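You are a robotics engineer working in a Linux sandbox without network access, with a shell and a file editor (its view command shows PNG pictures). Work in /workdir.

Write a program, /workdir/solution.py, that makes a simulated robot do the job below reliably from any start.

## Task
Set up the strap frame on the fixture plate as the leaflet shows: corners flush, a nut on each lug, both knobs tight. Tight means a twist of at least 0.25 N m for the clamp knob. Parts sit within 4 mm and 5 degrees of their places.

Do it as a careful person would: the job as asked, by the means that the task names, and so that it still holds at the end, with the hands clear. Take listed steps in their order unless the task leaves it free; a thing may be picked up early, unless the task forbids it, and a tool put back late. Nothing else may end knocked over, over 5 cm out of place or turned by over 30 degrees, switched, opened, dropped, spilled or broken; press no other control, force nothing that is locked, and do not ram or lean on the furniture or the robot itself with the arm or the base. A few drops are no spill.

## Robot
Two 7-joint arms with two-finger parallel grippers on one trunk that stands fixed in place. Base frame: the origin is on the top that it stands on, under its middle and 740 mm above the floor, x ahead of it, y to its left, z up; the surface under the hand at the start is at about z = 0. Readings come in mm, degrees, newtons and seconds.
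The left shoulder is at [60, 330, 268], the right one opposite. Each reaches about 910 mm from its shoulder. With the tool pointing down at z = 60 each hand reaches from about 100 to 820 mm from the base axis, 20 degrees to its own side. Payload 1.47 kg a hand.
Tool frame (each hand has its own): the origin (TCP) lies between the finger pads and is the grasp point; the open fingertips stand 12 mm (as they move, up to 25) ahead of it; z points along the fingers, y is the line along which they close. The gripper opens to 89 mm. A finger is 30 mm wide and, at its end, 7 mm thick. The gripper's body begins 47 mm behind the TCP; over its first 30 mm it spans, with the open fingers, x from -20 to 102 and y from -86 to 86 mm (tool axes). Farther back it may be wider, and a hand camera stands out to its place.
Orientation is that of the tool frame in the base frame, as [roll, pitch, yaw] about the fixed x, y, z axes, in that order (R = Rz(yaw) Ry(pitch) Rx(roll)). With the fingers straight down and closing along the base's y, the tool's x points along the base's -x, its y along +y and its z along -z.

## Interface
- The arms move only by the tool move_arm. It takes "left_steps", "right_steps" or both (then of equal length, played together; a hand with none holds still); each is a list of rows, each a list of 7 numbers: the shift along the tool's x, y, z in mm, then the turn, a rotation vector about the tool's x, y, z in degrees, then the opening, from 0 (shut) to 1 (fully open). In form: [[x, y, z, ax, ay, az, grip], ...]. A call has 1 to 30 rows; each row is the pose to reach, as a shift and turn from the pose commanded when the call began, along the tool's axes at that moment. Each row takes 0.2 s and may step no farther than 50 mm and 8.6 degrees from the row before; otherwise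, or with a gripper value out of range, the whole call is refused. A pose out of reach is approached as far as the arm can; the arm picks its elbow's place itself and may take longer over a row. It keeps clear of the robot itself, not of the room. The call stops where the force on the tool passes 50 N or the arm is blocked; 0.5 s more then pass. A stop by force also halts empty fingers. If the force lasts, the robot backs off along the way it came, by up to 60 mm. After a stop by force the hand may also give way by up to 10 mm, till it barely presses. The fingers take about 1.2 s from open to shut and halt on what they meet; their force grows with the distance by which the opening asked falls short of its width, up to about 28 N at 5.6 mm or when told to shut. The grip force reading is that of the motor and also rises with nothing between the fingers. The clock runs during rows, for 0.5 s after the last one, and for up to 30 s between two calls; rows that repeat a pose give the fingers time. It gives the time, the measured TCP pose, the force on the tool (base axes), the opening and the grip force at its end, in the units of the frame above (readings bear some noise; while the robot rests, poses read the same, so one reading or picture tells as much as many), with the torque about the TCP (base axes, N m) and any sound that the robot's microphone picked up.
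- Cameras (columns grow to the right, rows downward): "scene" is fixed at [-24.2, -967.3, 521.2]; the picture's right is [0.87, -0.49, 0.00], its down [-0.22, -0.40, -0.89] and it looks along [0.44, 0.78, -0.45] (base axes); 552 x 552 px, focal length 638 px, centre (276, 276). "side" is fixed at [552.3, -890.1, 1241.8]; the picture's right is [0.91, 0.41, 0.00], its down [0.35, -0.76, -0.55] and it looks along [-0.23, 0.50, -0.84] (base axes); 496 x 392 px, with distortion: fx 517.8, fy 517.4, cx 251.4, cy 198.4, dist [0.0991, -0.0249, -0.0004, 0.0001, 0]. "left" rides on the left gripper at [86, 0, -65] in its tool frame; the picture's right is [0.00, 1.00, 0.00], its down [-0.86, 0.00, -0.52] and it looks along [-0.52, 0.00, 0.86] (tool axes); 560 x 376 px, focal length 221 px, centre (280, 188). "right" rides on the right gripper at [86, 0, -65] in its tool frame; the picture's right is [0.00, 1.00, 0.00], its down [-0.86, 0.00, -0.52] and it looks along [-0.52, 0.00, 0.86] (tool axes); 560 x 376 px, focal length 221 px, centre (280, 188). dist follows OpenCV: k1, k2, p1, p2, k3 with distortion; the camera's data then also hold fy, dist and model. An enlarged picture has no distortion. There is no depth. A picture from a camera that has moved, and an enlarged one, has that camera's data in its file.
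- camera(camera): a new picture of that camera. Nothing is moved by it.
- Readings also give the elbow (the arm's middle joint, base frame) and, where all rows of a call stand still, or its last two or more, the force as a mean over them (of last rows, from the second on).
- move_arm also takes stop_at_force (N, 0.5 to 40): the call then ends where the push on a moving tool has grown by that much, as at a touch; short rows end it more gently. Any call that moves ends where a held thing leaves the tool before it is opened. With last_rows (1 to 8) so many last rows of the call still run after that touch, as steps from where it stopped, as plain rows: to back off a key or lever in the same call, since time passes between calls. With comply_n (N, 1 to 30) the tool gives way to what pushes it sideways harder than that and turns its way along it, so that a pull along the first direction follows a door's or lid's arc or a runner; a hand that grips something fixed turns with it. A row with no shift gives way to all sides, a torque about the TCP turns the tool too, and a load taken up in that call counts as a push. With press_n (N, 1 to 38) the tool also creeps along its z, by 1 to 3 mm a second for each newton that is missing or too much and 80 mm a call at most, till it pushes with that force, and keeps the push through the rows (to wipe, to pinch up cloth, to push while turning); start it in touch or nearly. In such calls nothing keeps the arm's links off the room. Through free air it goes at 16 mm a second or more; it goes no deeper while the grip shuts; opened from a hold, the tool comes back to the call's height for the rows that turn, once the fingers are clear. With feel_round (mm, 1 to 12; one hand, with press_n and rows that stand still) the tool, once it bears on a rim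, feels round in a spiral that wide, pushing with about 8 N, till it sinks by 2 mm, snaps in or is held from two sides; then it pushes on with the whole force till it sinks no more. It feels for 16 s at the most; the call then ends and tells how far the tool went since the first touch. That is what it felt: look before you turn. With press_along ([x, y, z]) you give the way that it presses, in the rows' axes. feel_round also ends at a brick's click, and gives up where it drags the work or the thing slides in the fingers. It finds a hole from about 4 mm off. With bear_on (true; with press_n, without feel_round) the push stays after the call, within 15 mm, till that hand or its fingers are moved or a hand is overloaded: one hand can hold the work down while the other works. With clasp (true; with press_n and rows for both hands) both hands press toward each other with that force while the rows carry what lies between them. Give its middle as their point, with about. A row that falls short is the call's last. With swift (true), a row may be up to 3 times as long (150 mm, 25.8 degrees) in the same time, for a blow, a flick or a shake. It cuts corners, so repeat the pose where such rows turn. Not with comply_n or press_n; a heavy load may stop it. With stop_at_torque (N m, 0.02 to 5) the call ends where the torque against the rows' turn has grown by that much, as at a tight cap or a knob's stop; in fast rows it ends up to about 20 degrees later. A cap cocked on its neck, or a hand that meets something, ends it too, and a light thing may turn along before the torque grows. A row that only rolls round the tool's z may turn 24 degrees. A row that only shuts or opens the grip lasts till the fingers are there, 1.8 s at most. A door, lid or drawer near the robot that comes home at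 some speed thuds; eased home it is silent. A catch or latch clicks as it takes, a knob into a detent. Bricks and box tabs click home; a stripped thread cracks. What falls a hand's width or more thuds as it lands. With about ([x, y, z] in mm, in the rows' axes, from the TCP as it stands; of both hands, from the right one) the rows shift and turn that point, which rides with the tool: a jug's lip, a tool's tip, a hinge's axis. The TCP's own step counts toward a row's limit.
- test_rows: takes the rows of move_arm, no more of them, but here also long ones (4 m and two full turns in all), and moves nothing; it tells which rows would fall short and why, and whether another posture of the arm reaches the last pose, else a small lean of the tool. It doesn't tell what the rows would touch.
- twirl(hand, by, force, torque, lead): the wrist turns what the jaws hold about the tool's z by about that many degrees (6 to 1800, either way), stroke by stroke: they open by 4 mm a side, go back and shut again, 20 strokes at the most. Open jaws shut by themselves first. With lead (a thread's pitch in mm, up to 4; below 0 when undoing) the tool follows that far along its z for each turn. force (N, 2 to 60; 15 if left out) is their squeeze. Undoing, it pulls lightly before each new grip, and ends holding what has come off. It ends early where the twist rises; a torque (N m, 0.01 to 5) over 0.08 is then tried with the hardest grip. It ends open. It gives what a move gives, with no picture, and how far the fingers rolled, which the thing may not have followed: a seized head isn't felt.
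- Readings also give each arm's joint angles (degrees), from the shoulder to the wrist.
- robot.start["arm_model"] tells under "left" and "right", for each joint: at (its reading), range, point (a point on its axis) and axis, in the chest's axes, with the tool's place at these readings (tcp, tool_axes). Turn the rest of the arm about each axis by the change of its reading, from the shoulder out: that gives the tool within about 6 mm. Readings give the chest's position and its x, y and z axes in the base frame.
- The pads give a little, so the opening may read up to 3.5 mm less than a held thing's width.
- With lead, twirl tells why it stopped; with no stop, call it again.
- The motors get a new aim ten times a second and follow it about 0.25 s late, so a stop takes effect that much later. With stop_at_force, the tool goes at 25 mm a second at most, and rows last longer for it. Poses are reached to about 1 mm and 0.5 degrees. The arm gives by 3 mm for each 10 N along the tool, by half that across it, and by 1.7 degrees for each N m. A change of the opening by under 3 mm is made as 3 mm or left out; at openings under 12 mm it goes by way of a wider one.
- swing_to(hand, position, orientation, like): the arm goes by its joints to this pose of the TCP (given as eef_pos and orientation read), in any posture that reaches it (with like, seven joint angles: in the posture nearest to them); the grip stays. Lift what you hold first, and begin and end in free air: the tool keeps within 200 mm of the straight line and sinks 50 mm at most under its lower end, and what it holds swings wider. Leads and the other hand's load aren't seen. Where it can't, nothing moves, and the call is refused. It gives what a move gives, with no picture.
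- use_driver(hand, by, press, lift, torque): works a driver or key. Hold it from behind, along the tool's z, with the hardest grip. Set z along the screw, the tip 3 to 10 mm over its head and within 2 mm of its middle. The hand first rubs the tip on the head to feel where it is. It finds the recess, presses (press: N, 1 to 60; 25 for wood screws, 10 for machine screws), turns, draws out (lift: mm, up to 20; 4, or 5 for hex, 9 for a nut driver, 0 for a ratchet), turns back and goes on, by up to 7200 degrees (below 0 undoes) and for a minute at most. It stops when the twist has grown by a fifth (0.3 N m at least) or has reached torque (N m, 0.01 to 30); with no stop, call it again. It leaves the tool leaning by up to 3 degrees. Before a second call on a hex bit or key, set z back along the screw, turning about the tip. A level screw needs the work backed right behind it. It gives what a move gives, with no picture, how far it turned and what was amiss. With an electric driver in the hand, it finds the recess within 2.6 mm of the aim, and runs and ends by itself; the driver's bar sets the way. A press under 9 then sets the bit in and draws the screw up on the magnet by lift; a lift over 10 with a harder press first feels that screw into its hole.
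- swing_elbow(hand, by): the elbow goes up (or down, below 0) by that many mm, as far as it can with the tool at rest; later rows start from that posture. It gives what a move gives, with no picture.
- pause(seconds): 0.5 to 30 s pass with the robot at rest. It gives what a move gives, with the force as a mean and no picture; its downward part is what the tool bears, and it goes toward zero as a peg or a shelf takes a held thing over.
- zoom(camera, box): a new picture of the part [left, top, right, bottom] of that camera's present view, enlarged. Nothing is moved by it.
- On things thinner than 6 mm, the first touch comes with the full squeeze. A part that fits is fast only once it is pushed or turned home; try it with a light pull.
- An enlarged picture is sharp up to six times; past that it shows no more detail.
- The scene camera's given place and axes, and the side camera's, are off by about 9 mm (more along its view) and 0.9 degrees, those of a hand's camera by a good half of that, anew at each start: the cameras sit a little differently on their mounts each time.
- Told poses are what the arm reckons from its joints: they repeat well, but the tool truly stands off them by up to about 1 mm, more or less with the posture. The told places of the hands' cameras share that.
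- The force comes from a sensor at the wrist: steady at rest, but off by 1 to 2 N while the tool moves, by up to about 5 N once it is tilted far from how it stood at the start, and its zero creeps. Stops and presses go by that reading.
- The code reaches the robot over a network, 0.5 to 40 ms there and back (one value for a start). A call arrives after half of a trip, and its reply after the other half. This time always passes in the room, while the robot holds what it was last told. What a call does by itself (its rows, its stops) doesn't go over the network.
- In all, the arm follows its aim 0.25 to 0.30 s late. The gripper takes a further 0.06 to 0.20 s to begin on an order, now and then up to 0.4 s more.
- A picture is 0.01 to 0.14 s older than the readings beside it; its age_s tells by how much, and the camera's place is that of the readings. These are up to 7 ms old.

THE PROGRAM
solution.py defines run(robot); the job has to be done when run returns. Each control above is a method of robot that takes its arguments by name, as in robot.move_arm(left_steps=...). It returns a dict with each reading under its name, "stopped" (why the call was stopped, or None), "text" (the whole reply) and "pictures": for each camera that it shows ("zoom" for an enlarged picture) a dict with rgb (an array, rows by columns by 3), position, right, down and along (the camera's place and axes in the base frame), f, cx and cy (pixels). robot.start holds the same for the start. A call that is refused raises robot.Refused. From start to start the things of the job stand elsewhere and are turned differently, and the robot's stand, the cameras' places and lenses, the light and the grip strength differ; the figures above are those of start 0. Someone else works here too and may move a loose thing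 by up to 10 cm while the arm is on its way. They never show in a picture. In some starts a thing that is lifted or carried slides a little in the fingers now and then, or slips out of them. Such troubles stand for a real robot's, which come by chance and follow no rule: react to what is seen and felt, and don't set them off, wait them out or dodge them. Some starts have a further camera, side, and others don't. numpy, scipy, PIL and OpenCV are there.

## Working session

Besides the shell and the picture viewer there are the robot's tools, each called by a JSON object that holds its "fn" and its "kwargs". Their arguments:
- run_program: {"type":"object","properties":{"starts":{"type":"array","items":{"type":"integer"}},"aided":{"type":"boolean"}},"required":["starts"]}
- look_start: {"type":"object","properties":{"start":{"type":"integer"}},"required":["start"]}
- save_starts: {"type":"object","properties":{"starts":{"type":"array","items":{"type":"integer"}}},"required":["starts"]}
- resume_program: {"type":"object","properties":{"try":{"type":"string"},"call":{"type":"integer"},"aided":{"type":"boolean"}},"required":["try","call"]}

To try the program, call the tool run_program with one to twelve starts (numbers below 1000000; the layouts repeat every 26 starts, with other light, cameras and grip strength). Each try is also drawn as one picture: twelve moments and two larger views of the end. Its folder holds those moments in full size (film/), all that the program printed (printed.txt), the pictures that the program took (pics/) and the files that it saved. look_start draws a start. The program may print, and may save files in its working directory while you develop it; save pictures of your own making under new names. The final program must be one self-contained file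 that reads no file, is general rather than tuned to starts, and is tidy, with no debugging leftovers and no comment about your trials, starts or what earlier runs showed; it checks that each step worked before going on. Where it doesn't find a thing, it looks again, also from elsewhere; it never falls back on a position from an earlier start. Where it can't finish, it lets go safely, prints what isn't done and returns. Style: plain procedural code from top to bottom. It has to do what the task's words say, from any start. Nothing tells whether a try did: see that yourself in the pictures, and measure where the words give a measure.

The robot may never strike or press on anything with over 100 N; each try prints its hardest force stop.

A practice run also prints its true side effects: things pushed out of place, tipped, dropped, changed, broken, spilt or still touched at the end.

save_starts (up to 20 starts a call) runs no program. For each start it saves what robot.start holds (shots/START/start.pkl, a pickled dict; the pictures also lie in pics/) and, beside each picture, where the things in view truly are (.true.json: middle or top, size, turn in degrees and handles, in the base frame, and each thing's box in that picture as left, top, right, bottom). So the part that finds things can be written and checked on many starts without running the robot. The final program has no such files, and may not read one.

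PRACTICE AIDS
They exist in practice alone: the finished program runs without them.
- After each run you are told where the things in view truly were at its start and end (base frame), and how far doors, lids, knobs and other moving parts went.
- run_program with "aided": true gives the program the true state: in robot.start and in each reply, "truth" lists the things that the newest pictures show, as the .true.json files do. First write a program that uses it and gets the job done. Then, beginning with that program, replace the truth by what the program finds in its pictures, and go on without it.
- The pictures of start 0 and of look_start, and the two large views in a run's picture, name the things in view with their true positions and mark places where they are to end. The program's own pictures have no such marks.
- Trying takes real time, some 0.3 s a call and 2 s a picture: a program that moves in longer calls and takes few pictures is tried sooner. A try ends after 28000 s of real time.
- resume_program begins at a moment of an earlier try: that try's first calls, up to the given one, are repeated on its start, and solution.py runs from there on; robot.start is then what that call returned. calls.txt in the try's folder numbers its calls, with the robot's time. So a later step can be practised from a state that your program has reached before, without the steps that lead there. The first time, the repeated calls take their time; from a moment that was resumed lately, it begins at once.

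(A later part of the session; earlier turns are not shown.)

```bash
cd /workdir; cat dev/p3_arm.py
```

```text
# ---------------------------------------------------------------- the arms' reach and room

SIDES = {'left': 1, 'right': -1}
FULL_OPENING = 89
HIGH = 150


def chain(hand, angles):
    """For rows of joint angles: the tool's poses, and a point and the axis of each joint."""
    model, n = job.robot.start['arm_model'][hand], len(angles)
    axes, place = np.tile(np.eye(3), (n, 1, 1)), np.tile(job.robot.start['chest position'], (n, 1))
    points, hinges = [], []
    for point, hinge, change in zip(np.array(model['point']), np.array(model['axis']), (angles - model['at']).T):
        points.append(axes @ point + place)
        hinges.append(axes @ hinge)
        axes = axes @ turn(np.outer(change, hinge / norm(hinge)))
        place = points[-1] - axes @ point
    poses = np.tile(np.eye(4), (n, 1, 1))
    poses[:, :3, :3], poses[:, :3, 3] = axes @ np.transpose(model['tool_axes']), axes @ model['tcp'] + place
    return poses, np.stack(points, 1), np.stack(hinges, 1)


def shoulder(hand):
    return np.add(job.robot.start['chest position'], job.robot.start['arm_model'][hand]['point'][0])


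def postures(hand, poses, seeds=None):
    """Joint angles with the elbow up for tool poses, and how far each keeps from its ends (below 0: out of reach)."""
    model, poses = job.robot.start['arm_model'][hand], np.array(poses)
    low, high = (np.array(model['range']) + (4, -4)).T
    angles = seeds
    if seeds is None:
        angles = np.tile((0.0, -10, 0, 50, 0, 60, 0), (len(poses), 1))
        angles[:, 0] = heading((poses[:, :3, 3] - 150 * poses[:, :3, 2] - shoulder(hand)).T) * model['axis'][0][2]
        reached, _, hinges = chain(hand, angles)
        have, want = reached[:, :3, 1], poses[:, :3, 1]
        angles[:, 6] = heading(((have * want).sum(1), (np.cross(have, want) * hinges[:, 6]).sum(1)))
    for k in range(45):
        reached, points, hinges = chain(hand, angles)
        miss = np.hstack([(poses - reached)[:, :3, 3] / 300,
                          np.radians(rotvec_of(poses[:, :3, :3] @ reached[:, :3, :3].transpose(0, 2, 1)))])
        rates = np.concatenate([np.cross(hinges, reached[:, None, :3, 3] - points) / 300, hinges], 2)
        solve = rates @ inv(rates.transpose(0, 2, 1) @ rates + 1e-3 * np.eye(6))
        ease = 0.3 * (np.clip(angles, low + 15, high - 15) - angles) - angles * (0, 0, 0.15, 0, 0.05, 0, 0)
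        ease = np.radians(ease) * (k < 35)
        step = np.degrees(np.einsum('nij,nj->ni', solve, miss - np.einsum('nij,ni->nj', rates, ease)) + ease)
        angles = np.clip(angles + step / np.maximum(1, np.abs(step).max(1, keepdims=True) / 15), low, high)
    room = np.minimum(angles - low, high - angles).min(1)
    return angles, np.where((norm(miss, axis=1) < 0.003) & links_clear(hand, points), room, -1)


def links_clear(hand, points):
    """Whether the forearm and the wrist keep off the bench, the other arm and the tall things."""
    links = np.concatenate([np.linspace(points[:, 3], points[:, 4], 6), points[None, :, 6]])
    other, = SIDES.keys() - {hand}
    clear = ((links[..., 2] > 110) & (norm(links[..., :2] - shoulder(other)[:2], axis=2) > 175)).all(0)
    for thing in job.things:
        if thing['kind'] in ('leaflet', 'stand'):
            clear &= (depth_in(thing, links) < -65).all(0)
    return clear


def all_but(*left_out):
    return [thing for thing in job.things if not any(thing is other for other in left_out)]


def obstacles(*left_out):
    points = np.vstack([skin_points(thing) for thing in all_but(*left_out)])
    return by_y(points[points[:, 2] > 1])


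def clearance(T, boxes, points, bench=0):
    """The least distance of boxes that ride on a pose from points, sorted by y, and from the bench, up to 30."""
    boxes = np.array(boxes)
    middles, halves = boxes.mean(1), (boxes[:, 1] - boxes[:, 0]) / 2
    centres, spans = apply(T, middles), halves @ np.abs(T[:3, :3].T)
    low, high = (centres - spans).min(0), (centres + spans).max(0)
    least = min(30, low[2] - bench)
    if least > 0:
        points = points[slice(*np.searchsorted(points[:, 1], (low[1] - least, high[1] + least)))]
        local = apply(inv(T), points[((points > low - least) & (points < high + least)).all(1)])
        local = local[((local > boxes.min((0, 1)) - least) & (local < boxes.max((0, 1)) + least)).all(1)]
        outside = np.maximum(np.abs(local - middles[:, None]) - halves[:, None], 0)
        least = min(least, np.sqrt(np.einsum('ijk,ijk->ij', outside, outside).min(initial=1e6)))
    return least


def hand_boxes(hand):
    """The hand as it is now, with what it holds."""
    width = job.reading[hand + '_grip_width']
    boxes = finger_boxes(width, width) + BODY_BOXES
    if job.held:
        corners = apply(job.held['in_hand'], SHAPES[job.held['kind']]['corners'])
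        boxes.append((corners.min(0), corners.max(0)))
    return boxes


# ---------------------------------------------------------------- moving

def call(control, **arguments):
    reply = getattr(job.robot, control)(**arguments)
    job.reading.update(reply)
    return reply


def tool(hand):
    axes = Rotation.from_euler('xyz', job.reading[hand + '_orientation'], degrees=True).as_matrix()
    return pose(job.reading[hand + '_eef_pos'], axes)


def rows_through(hand, poses, step=45):
    rows, last = [], job.aim[hand]
    for T in poses:
        shift, twist = (T - last)[:3, 3], rotvec_of(T[:3, :3] @ last[:3, :3].T)
        n = int(max(norm(shift) / step, norm(twist) / 8)) + 1
        for part in np.arange(1, n + 1) / n:
            row = inv(job.aim[hand]) @ pose(last[:3, 3] + part * shift, turn(part * twist) @ last[:3, :3])
            rows.append([*row[:3, 3], *rotvec_of(row[:3, :3]), job.opening[hand] / FULL_OPENING])
        last = T
    return {hand + '_steps': np.array(rows).tolist()}


def settle(hand, T, reply):
    """Notes where a move has left the hand and checks that it still has its load. Tells whether it got there."""
    distance, angle = apart(tool(hand), T)
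    arrived = not reply['stopped'] and distance < 2.5 and angle < 2
    job.aim[hand] = T if arrived else tool(hand)
    if job.held:
        job.held['pose'] = tool(hand) @ job.held['in_hand']
        if job.reading[hand + '_grip_width'] < max(job.held['width'] - 4.5, 0.6) or 'left the' in str(reply['stopped']):
            lost, job.held = job.held, None
            lost['sure'] = 0
            raise Trouble(f"the {lost['kind']} has slipped out of the fingers")
    return arrived


def move(hand, *poses, step=45, **options):
    return settle(hand, poses[-1], call('move_arm', **rows_through(hand, poses, step), **options))


def feel(hand, T, force):
    """Goes slowly to a pose, or till the hand or its load touches something."""
    start, way = job.aim[hand][:3, 3], (T - job.aim[hand])[:3, 3]
    arrived = move(hand, T, step=max(2.5, norm(way) / 25), stop_at_force=force)
    if not arrived:
        job.aim[hand] = pose(start + way * ((tool(hand)[:3, 3] - start) @ way) / (way @ way), T[:3, :3])
    return arrived


def centre_on(hand, T):
    """Takes out what the joints fall short of a pose, sideways."""
    for _ in range(3):
        miss = (T - tool(hand))[:2, 3]
        if norm(miss) < 0.45 or not feel(hand, flat(*miss) @ job.aim[hand], 6):
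            return


def set_grip(hand, width):
    job.opening[hand] = min(width, FULL_OPENING)
    move(hand, job.aim[hand])


def swing(hand, T, angles):
    orientation = Rotation.from_matrix(T[:3, :3]).as_euler('xyz', degrees=True)
    reply = call('swing_to', hand=hand, position=T[:3, 3].tolist(), orientation=orientation.tolist(),
                 like=angles.tolist())
    call('pause', seconds=0.5)
    return settle(hand, T, reply)


def clear_swing(hand, start, end, points):
    """Poses and joint angles along a swing between two postures. None if something is in its way."""
    path = np.linspace(start, end, 12 * (int(abs(end[0] - start[0]) / 65) + 1) + 1)
    (poses, joints, _), boxes = chain(hand, path), hand_boxes(hand)
    fouls = ~links_clear(hand, joints)
    if fouls[fouls.argmin():].any():
        return None
    gaps = [clearance(P, boxes, points) for P in poses]
    if min(gaps) < min(22, gaps[0] - 3, gaps[-1] - 3) or min(gaps[2:]) <= 0:
        return None
    return list(zip(poses[12:-1:12], path[12:-1:12]))


def aloft(hand, T, part):
    """The pose that lies this part of the way from T to the open space over the bench, fingers down."""
    out = (np.clip(T[0, 3], 290, 400), T[1, 3]) - shoulder(hand)[:2]
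    place = (*shoulder(hand)[:2] + out / norm(out) * np.clip(norm(out), 320, 540), 350)
    righting = np.degrees(np.cross(T[:3, 2], (0, 0, -1)))
    return pose(T[:3, 3] + part * (place - T[:3, 3]), turn(part * righting) @ T[:3, :3])


def travel(hand, T):
    """Takes a hand through free air to a pose, by as few stops as it can. Tells whether it got there."""
    here, points, legs, refusals = tool(hand), obstacles(job.held), {}, 0
    out = T[:2, 3] + here[:2, 3] - 2 * shoulder(hand)[:2]
    stops = [here, raised(here, 90), aloft(hand, here, 0.45), aloft(hand, here, 1),
             pose((*shoulder(hand)[:2] + 380 * out / norm(out), 350), hand_axes(heading(out) + 180, 0)),
             aloft(hand, T, 1), aloft(hand, T, 0.45), raised(T, 90), T]
    angles, room = postures(hand, stops)
    angles[0] = job.reading[hand + '_joint angles']

    def leg(a, b):
        if (a, b) not in legs:
            legs[a, b] = clear_swing(hand, angles[a], angles[b], points) if room[b] >= 0 else None
        return legs[a, b]

    for between in (picked for n in range(5) for picked in combinations(range(1, 8), n)):
        route = list(zip((0, *between), (*between, 8)))
        if room[8] < 0 or refusals > 2 or apart(tool(hand), here)[0] > 5:
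            break
        if all(leg(a, b) is not None for a, b in route):
            try:
                return all(swing(hand, *stop) for a, b in route for stop in leg(a, b) + [(stops[b], angles[b])])
            except job.robot.Refused:
                refusals += 1
    return False


def overhead(T):
    """The pose in free air from which a hand comes down to T."""
    rise, back = max(0, HIGH - T[2, 3]), -T[:2, 2]
    return flat(*back * 0.6 * rise * min(1, 0.5 / max(norm(back), 0.01))) @ backed(T, rise)


def rise(hand):
    """Straight up off the work, then on into free air."""
    T = job.aim[hand]
    if T[2, 3] < 120:
        move(hand, backed(T, min(50, HIGH - T[2, 3])), overhead(T), step=25)


def park(hand):
    rise(hand)
    set_grip(hand, 0)
    side = SIDES[hand]
    rest = pose(shoulder(hand) + (0, side * 440, -8), hand_axes(-10 * side, 0))
    if not (travel(hand, rest) or travel(hand, rest)):
        raise Trouble(f'the {hand} arm has no way to its rest')


def use(hand):
    """Gives this hand the bench; the other one waits at its side."""
    for other in job.out - {hand}:
        park(other)
    job.out = {hand}


# ---------------------------------------------------------------- looking

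def zoom(hand, corners):
    return job.robot.zoom(camera=hand, box=[float(value) for value in corners])['pictures']['zoom']


def view_of(hand, picture):
    return make_view(picture, hand, tool(hand), job.reading[hand + '_grip_width'])


def wide_view(hand):
    return view_of(hand, zoom(hand, (0, 0, *job.lens[hand]['size'])))


def panorama(hand):
    """The whole view at twice the size, joined from four enlarged pictures."""
    wide, (w, h) = wide_view(hand)['rgb'], job.lens[hand]['size'] // 2
    corners = [(x, y) for y in (0, h) for x in (0, w)]
    pictures = [zoom(hand, (x, y, x + w, y + h)) for x, y in corners]
    tiles = [cv2.convertScaleAbs(picture['rgb'], alpha=wide[y:y + h, x:x + w].mean() / picture['rgb'].mean())
             for picture, (x, y) in zip(pictures, corners)]
    return view_of(hand, dict(pictures[0], rgb=np.vstack([np.hstack(tiles[:2]), np.hstack(tiles[2:])])))


def close_view(hand, thing, margin=8):
    """An enlarged picture of a thing and the margin round it."""
    lens = dict(job.lens[hand], eye=tool(hand) @ job.lens[hand]['mount'] @ job.camera_fix[hand])
    corners = apply(thing['pose'], SHAPES[thing['kind']]['corners'])
    uv = pixels(lens, box(*np.transpose([corners.min(0) - margin, corners.max(0) + margin])))
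    low, high = np.clip(uv.min(0), 0, lens['size']), np.clip(uv.max(0), 0, lens['size'])
    half = lens['size'] / 2 * np.clip(((high - low) / lens['size']).max(), 0.2, 1)
    middle = np.clip((low + high) / 2, half, lens['size'] - half)
    return view_of(hand, zoom(hand, (*middle - half, *middle + half)))


def look_from(hand, eye, yaw, tilt):
    """Brings the camera to a place, or to the nearest one that it can take. Tells whether it got there."""
    out = np.subtract(eye[:2], shoulder(hand)[:2])
    poses, points = [], obstacles()
    for lift, least in ((0, 250), (0, 330), (70, 330)):
        for aside in (0, 20, -20, 40, -40):
            axes = hand_axes(yaw + aside, tilt)
            place = (*shoulder(hand)[:2] + out / norm(out) * max(norm(out), least), eye[2] + lift)
            poses.append(pose(place - axes @ job.lens[hand]['mount'][:3, 3], axes))
    usable = [T for T, room in zip(poses, postures(hand, poses)[1])
              if room > 6 and T[2, 3] > 120 and clearance(T, hand_boxes(hand), points) > 25]
    return any(travel(hand, T) for T in usable[:3])


def look_round(hand, point, distance, take, stops=((45, 25), (140, 5), (225, 22), (310, 5))):
    """Views of a point from several sides."""
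    use(hand)
    rise(hand)
    set_grip(hand, 0)
    views = []
    for side, tilt in stops:
        yaw = heading(point - shoulder(hand)) + side
        if look_from(hand, point - distance * hand_axes(yaw, tilt) @ (-0.42, 0, 0.91), yaw, tilt):
            views.append(take(hand))
    return views


def look_over_side(hand, aside=0):
    """Views of this hand's half of the bench."""
    use(hand)
    rise(hand)
    set_grip(hand, 0)
    views, middle = [], job.things[0]['pose'][1, 3]
    for x, y, yaw, tilt in ((300, 170, 0, 38), (300, 470, 0, 38), (450, 440, 180, 27), (400, 160, 180, 27)):
        if look_from(hand, (x, middle + SIDES[hand] * (y - aside), 400), yaw + aside, tilt):
            views.append(panorama(hand))
    return views
```

```bash
cd /workdir; sed -n 1,330p dev/p4_job.py
```

```text
# ---------------------------------------------------------------- taking stock

def loose(kind=None):
    return [thing for thing in job.things
            if thing['kind'] in HOLDS and 'step' not in thing and kind in (None, thing['kind'])]


def missing(kind):
    return sum(step[0] == kind for step in PLAN) - sum(thing['kind'] == kind for thing in job.things)


def plate_pose():
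    return job.things[0]['pose']


def on_plate(thing, margin=15):
    return (np.abs(apply(inv(plate_pose()), middle_of(thing))[:2]) < (100 + margin, 150 + margin)).all()


def get_ready(robot):
    job.__dict__.update(robot=robot, reading=dict(robot.start), held=None, out=set(SIDES), refused=[], bare=None,
                        camera_fix={hand: np.eye(4) for hand in SIDES}, opening=dict.fromkeys(SIDES, 0), surveys=0,
                        shaken=False, table_tint={}, plate={}, lens={}, things=[dict(kind='stand', pose=flat(0, 0))])
    job.aim = {hand: tool(hand) for hand in SIDES}
    for hand in SIDES:
        view = view_of(hand, robot.start['pictures'][hand])
        job.lens[hand] = dict(f=view['f'], centre=view['centre'], size=view['size'],
                              mount=inv(tool(hand)) @ view['told'])
        job.things.append(dict(kind='column', pose=flat(*shoulder(hand)[:2])))
    for hand in SIDES:
        move(hand, raised(job.aim[hand], max(1, 330 - job.aim[hand][2, 3])))


def find_plate():
    for hand, eye, yaw in (('left', (330, 20, 480), 0), ('right', (330, -150, 480), -20),
                           ('left', (400, 250, 480), 180), ('right', (400, -250, 480), 180)):
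        use(hand)
        if look_from(hand, eye, yaw, 25):
            view = wide_view(hand)
            learn_table_tint(view)
            plate = spot_plate(view)
            if plate is not None:
                job.things[:0] = [dict(kind=kind, pose=plate) for kind in ('plate', 'plate fittings')]
                return
    raise Trouble('the fixture plate is not to be seen')


def first_survey():
    """Calibrates both cameras on the plate and finds what stands on the bench."""
    views = []
    for hand in sorted(SIDES, key=lambda hand: hand not in job.out):
        plate = plate_pose()
        far = look_over_side(hand)
        if not far:
            raise Trouble(f'the {hand} camera cannot be brought over the bench')
        learn_table_tint(far[0])
        if not views:
            job.things += find_leaflet(far, plate, job.things)
        job.plate[hand] = calibrate(look_round(hand, plate[:3, 3], 215, wide_view) + far, plate)
        job.things[0]['pose'] = job.things[1]['pose'] = np.mean(list(job.plate.values()), axis=0)
        views += far
    job.things = [thing for thing in job.things if thing['kind'] != 'leaflet']
    job.things += find_leaflet(views, plate_pose(), job.things)
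    job.bench = bench_top(views, *(np.arange(low, high, CELL) for low, high in BENCH))
    for kind in ('rack', 'rail'):
        job.things += find(views, kind, 1, job.things, BENCH)
    take_stock(views)


def take_stock(views):
    """Finds all parts that are not fitted yet."""
    job.things = [thing for thing in all_but(*loose()) if thing['kind'] != 'clutter']
    for kind in WAYS:
        if kind in HOLDS and missing(kind):
            job.things += find(views, kind, missing(kind), job.things, BENCH)
    job.things += find_clutter(views, job.things)
    xs, ys = (np.arange(low, high, 5.0) for low, high in BENCH)
    job.bare = np.nan_to_num(from_above(views, 'table', xs, ys, 0)).max(0) > 0.5


def survey():
    """Looks over the whole bench again, from other places than before."""
    job.surveys += 1
    hands = sorted(SIDES, key=lambda hand: hand not in job.out)
    take_stock([view for hand in hands for view in look_over_side(hand, (0, 35, -35)[job.surveys % 3])])


def nearest_hand(point):
    return min(SIDES, key=lambda hand: abs(norm((point - shoulder(hand))[:2]) - 380) - 80 * (hand in job.out))


def look_for(thing, reach):
    """Looks round a thing's last place, and drops it from the list if it is not within reach of there."""
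    point = np.array((*middle_of(thing)[:2], 10))
    job.things = all_but(thing)
    views = look_round(nearest_hand(point), point, 200 + 0.6 * reach, panorama)
    if views:
        region = np.add.outer(point[:2], np.array((-1, 1)) * (reach + SHAPES[thing['kind']]['radius']))
        found = find(views, thing['kind'], 1, job.things, region)
        best = max(found + [examine(views, thing['kind'], thing['pose'], job.things)], key=lambda one: one['sure'])
        if best['sure'] > 0.4 and not overlaps(best, job.things):
            job.things.append(dict(thing, **best, checked=reach < 100))


def doubtful(thing):
    return not thing.get('checked') and (thing['sure'] < 0.5 or lean(thing['pose']) > 1 or on_plate(thing))


def choose(kind):
    """The loose part of a kind to take next. A doubtful one gets a closer look, a missing one a new survey."""
    for surveys_left in (3, 2, 1, 0):
        for _ in range(6):
            if not loose(kind) or missing(kind) and surveys_left == 3:
                break
            thing = max(loose(kind), key=lambda thing: on_plate(thing) + min(thing['sure'], 0.6) + thing['sure'] / 100
                        - lean(thing['pose']) / 500 - 0.2 * thing.get('failures', 0))
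            if not doubtful(thing):
                return thing
            look_for(thing, 40)
        if surveys_left:
            survey()
    raise Trouble(f'no {kind} is to be found')


# ---------------------------------------------------------------- planning a grip

def spaced(axis, offsets, height):
    return [(0, 0, height) + side * offset * axis for offset in offsets for side in (1, -1)[:1 + (offset > 0)]]


# For each kind, the ways to hold it, the best first: the line on which the fingers close, its width there,
# how far the tips may reach past the point that they take, and such points.
X, Y, Z = np.eye(3)
HOLDS = {
    'stop pin': [(Y, 25, (11, 7, 4), spaced(Z, (0, 7), 28)), (Z, 42, (9, 4), [21 * Z])],
    'locating pin': [(Y, 8, (10, 6, 2.5), spaced(Z, (0, 6), 32)), (Y, 15.7, (6, 3), [8 * Z]),
                     (turn((0, 9.7, 0)) @ Z, 48.5, (4, 2), [24 * Z - 2 * X])],
    'long tube': [(Y, 25, (7, 2, -4, -7.5), spaced(X, (0, 22, 44, 66, 85), 12.5))],
    'short tube': [(Y, 25, (7, 2, -4, -7.5), spaced(X, (0, 13, 26), 12.5)), (X, 72, (9, 2), [12.5 * Z]),
                   (Z, 25, (7, 2), spaced(X, (0, 26), 12.5))],
    'lug': [(X, 58, (4.5, 3, 1.5), spaced(Y, (0, 12), 3)), (Y, 40, (4.5, 3, 1.5), spaced(X, (0, 18), 3)),
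            (Z, 6, (6, 3), spaced(X, (21,), 3) + spaced(Y, (13,), 3))],
    'nut': [(Y, 17, (4.2, 2.8, 1.5), [4.5 * Z]), (X, 19.6, (4.2, 2), [4.5 * Z]), (Z, 9, (7, 3), [4.5 * Z])],
    'bar': [(Y, 22, (4.2, 1.5, -1), spaced(X, (0, 18, 36, 50), 5)), (Z, 10, (8, 3), spaced(X, (0, 25, 50), 5))],
    'washer': [(Y, 28, (4.5, 2.3, 1.2), [2.3 * Z]), (Z, 4.6, (6, 3), [2.3 * Z + 9 * X])],
    'knob': [(Y, 39, (9, 4), [20 * Z]), (Y, 18.8, (6, 3), [6 * Z]), (Z, 27.5, (8, 4), [14 * Z])],
}
RELEASES = np.array([hand_axes(0, tilt) @ turn((roll, 0, 0)) for roll in (0, 35, -35) for tilt in range(-42, 63)])


def twins(kind, T):
    """The poses in which a kind is the same to the fingers as in T."""
    if WAYS[kind][0].period > 1 and kind != 'knob':
        return [T @ flat(0, 0, 0, yaw) for yaw in range(0, 360, WAYS[kind][0].period)]
    first = heading(T[2, :2]) if lean(T) % 180 > 5 else 0
    return [T @ flat(0, 0, 0, first + yaw) for yaw in range(0, 360, 15)]


def downward(options, grip, weight):
    """Of a thing's (cost, pose) options, those at which the hand comes from above, with the cost of its lean."""
    tools = np.array([T for _, T in options]).reshape(-1, 4, 4) @ grip
    leans, rolls = lean(-tools), np.abs(tools[:, 2, 1])
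    return [(options[k][0] + weight * (leans[k] + 60 * rolls[k]), options[k][1])
            for k in np.flatnonzero((leans < 66) & (rolls < 0.6) & (tools[:, 2, 0] > -0.8))]


def aims(thing):
    """The ways in which a hand can meet a thing as it lies, the best first."""
    starts, found = [(0, T) for T in twins(thing['kind'], thing['pose'])], []
    for rank, (line, width, depths, points) in enumerate(HOLDS[thing['kind']]):
        for axes in [turn(side * 90 * np.cross(Y, line)) for side in (1, -1)[:1 + (line[2] > 0)]]:
            for point in points:
                for tilt in range(-180, 180, 6):
                    grip = pose(point, axes @ hand_axes(0, tilt)) @ flat(0, 0, -finger_reach(width))
                    picks = downward(starts, grip, 1 / 15)
                    if picks:
                        found.append(SimpleNamespace(cost=1.5 * rank + norm(point - points[0]) / 18, grip=grip,
                                                     width=width, depths=depths, picks=picks))
    return sorted(found, key=lambda aim: aim.cost + min(cost for cost, _ in aim.picks))


def grips(kind, aim, shifts):
    """Tool poses in a kind's own frame, with the thing deeper or shallower and more or less off the pads' middle."""
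    fingers, own = finger_boxes(aim.width + 2.6, aim.width + 14), by_y(SHAPES[kind]['skin'])
    for cost, shift, depth in sorted((0.5 * k + (shift / 8) ** 2, shift, depth)
                                     for shift in shifts for k, depth in enumerate(aim.depths)):
        grip = aim.grip @ flat(shift, 0, depth)
        if clearance(grip, fingers, own, -np.inf) > 0 and clearance(grip, BODY_BOXES, own, -np.inf) > 4:
            yield cost, grip


def room_at(at, width, points):
    """The cost of coming down to a pose and how far the fingers can open there. None if there is no room."""
    for cost, gap in ((0, 7), (0.6, 3.5)):
        fingers = finger_boxes(width, width + 2 * gap)
        for height in (1.6, 12, 30, 50, None):
            P = backed(at, height) if height else overhead(at)
            finger_room = clearance(P, fingers, points)
            body_room = clearance(P, BODY_BOXES, points) if finger_room >= 1.5 else 0
            if body_room < 6:
                break
            cost += 0.5 / finger_room + 2 * (1 / body_room - 1 / 30)
        else:
            return cost, width + 2 * gap
    return None


def roomiest(options, grip, width, points, hovers=(0,)):
    """The best option at which the hand has room, if need be with the thing hovering over it. Or None."""
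    best = None
    for cost, T in sorted(options, key=lambda option: option[0]):
        if best and cost > best.cost - 0.7:
            break
        for hover in hovers:
            room = room_at(raised(T, hover) @ grip, width, points)
            if room:
                if not best or cost + room[0] + hover / 8 < best.cost:
                    best = SimpleNamespace(cost=cost + room[0] + hover / 8, pose=T, hover=hover, opening=room[1])
                break
    return best


def reachable(hand, options, grip):
    """The options that the arm can come down to, with the arm's strain added to their cost."""
    options = [(cost, T) for cost, T in options
               if not any(who == hand and np.less(apart(T @ grip, P), (25, 14)).all() for who, P in job.refused)]
    if not options:
        return []
    poses = np.array([T @ grip for _, T in options])
    above, room_above = postures(hand, [overhead(P) for P in poses])
    below, room = postures(hand, poses, above)
    room, reach = np.minimum(room, room_above), norm(poses[:, :2, 3] - shoulder(hand)[:2], axis=1)
    strain = ramp(room, 25, 5) + ramp(reach, 450, 750) + np.abs(above[:, 6]) / 900 + np.abs(below[:, [2, 4]]).sum(1) / 120
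    return [(cost + extra, T) for (cost, T), extra, spare in zip(options, strain, room) if spare > 3]


def plan_move(thing, goals_for, centred=False):
    """The best hand and grip to take a thing and set it at one of the goals. None if there is none."""
    points, best = obstacles(thing), None
    for aim in aims(thing):
        if best and aim.cost + min(cost for cost, _ in aim.picks) > best.cost - 1.5:
            break
        goals = {hand: downward(goals_for(hand, aim.grip), aim.grip, 1 / 30) for hand in SIDES}
        if not any(goals.values()) or centred and not (aim.cost == 0 and lean(-aim.grip) < 1):
            continue
        variants = list(grips(thing['kind'], aim, (0,) if centred else (0, 5, -5, 9, -9, 12, -12)))
        if not any(room_at(T @ grip, aim.width, points) for _, grip in variants for _, T in aim.picks):
            continue
        for hand in SIDES:
            picks = goals[hand] and reachable(hand, aim.picks, variants[0][1])
            places = picks and reachable(hand, goals[hand], variants[0][1])
            for extra, grip in variants if places else ():
                cost = aim.cost + extra + 0.2 * (hand not in job.out)
                if best and cost + min(cost for cost, _ in picks) > best.cost - 0.8:
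                    break
                pick = roomiest(picks, grip, aim.width, points)
                place = pick and roomiest(places, grip, aim.width, points, (0, 2.5))
                if place and (not best or cost + pick.cost + place.cost < best.cost):
                    best = SimpleNamespace(cost=cost + pick.cost + place.cost, hand=hand, grip=grip,
                                           width=aim.width, pick=pick, place=place)
    return best


def free_spots(thing, hand):
    """Bare places on the bench that are handy for an arm, and not far from a thing or from the plate."""
    xs, ys = (np.arange(low, high, 5.0) for low, high in BENCH)
    room = 5 * cv2.distanceTransform(np.uint8(job.bare & (relief(all_but(thing), xs, ys) == 0)), cv2.DIST_L2, 5)
    away, reach, from_plate = (np.hypot(xs[:, None] - x, ys - y)
                               for x, y, _ in (middle_of(thing), shoulder(hand), plate_pose()[:3, 3]))
    worth = (np.minimum(room, SHAPES[thing['kind']]['radius'] + 60) - 0.04 * (away + from_plate)
             - 0.4 * np.abs(reach - np.clip(reach, 340, 540)) - 0.5 * np.maximum(130 - xs, 0)[:, None])
    worth, spots = np.float32(np.where((room < 35) | (from_plate > 470), -np.inf, worth)), []
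    while len(spots) < 4 and np.isfinite(worth.max()):
        i, j = np.unravel_index(worth.argmax(), worth.shape)
        spots.append((0.02 * (100 - worth[i, j]), xs[i], ys[j]))
        cv2.circle(worth, (int(j), int(i)), 18, -np.inf, -1)
    return spots


def rests(thing, way):
    """The goals, for a hand and a grip, of setting a thing on the bench so that it falls into a way.
    One that will still have to be stood up is to point at the arm, with room on that side."""
    corners, middle = SHAPES[thing['kind']]['corners'], SHAPES[thing['kind']]['middle']
    points, on_side, spots = obstacles(thing), 45 < lean(way.pose) < 135, {hand: [] for hand in SIDES}
    bounds = [(corners.min(0), corners.max(0))] + [((-40, -40, 0), (40, 40, 170))] * int(on_side)
    for hand in SIDES:
        for cost, x, y in free_spots(thing, hand):
            for spot in (flat(x, y, 0, yaw) for yaw in range(0, 360, 30)):
                askew = np.radians(heading((spot @ way.pose)[:, 2]) - heading(shoulder(hand)[:2] - (x, y)))
                if clearance(spot @ way.pose, bounds, points, -np.inf) > 15:
                    spots[hand].append((cost + 1.5 * (1 - np.cos(askew)) * on_side, spot))

    def goals_for(hand, grip):
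        leans, axis, goals = RELEASES @ grip[:3, :3].T, 2 * on_side, []
        off, strain = np.abs(lean(leans) - lean(way.pose)), lean(-RELEASES) + 60 * np.abs(RELEASES[:, 2, 1])
        for k in {np.where(off <= most, strain, 999).argmin() for most in (0.6, way.slack / 2, way.slack)
                  if off.min() <= most}:
            axes = turn((0, 0, heading(way.pose[:, axis]) - heading(leans[k][:, axis]))) @ leans[k]
            rest = pose((*-axes[:2] @ middle, -(corners @ axes[2]).min()), axes)
            goals += [(cost + 3 * off[k] / way.slack, spot @ rest) for cost, spot in spots[hand]]
        return goals

    return goals_for


def plan_set_down(thing):
    """A way to set a thing on the bench where it is easier to take: upright, or as near to that as can be."""
    plans = (plan_move(thing, rests(thing, way)) for way in WAYS[thing['kind']] if way.slack)
    return next((plan for plan in plans if plan), None)


# ---------------------------------------------------------------- taking and setting down

def come_over(hand, T):
    """Brings a hand into free air over a pose, and makes sure that it can go down to it."""
    use(hand)
    rise(hand)
    if not (travel(hand, overhead(T))
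            and 'short' not in job.robot.test_rows(**rows_through(hand, [backed(T, 50), T]))['text']):
        job.refused.append((hand, T))
        raise Trouble(f'the {hand} arm does not reach there')


def lost(thing, why):
    thing.update(sure=0, failures=thing.get('failures', 0) + 1)
    return Trouble(why)
```

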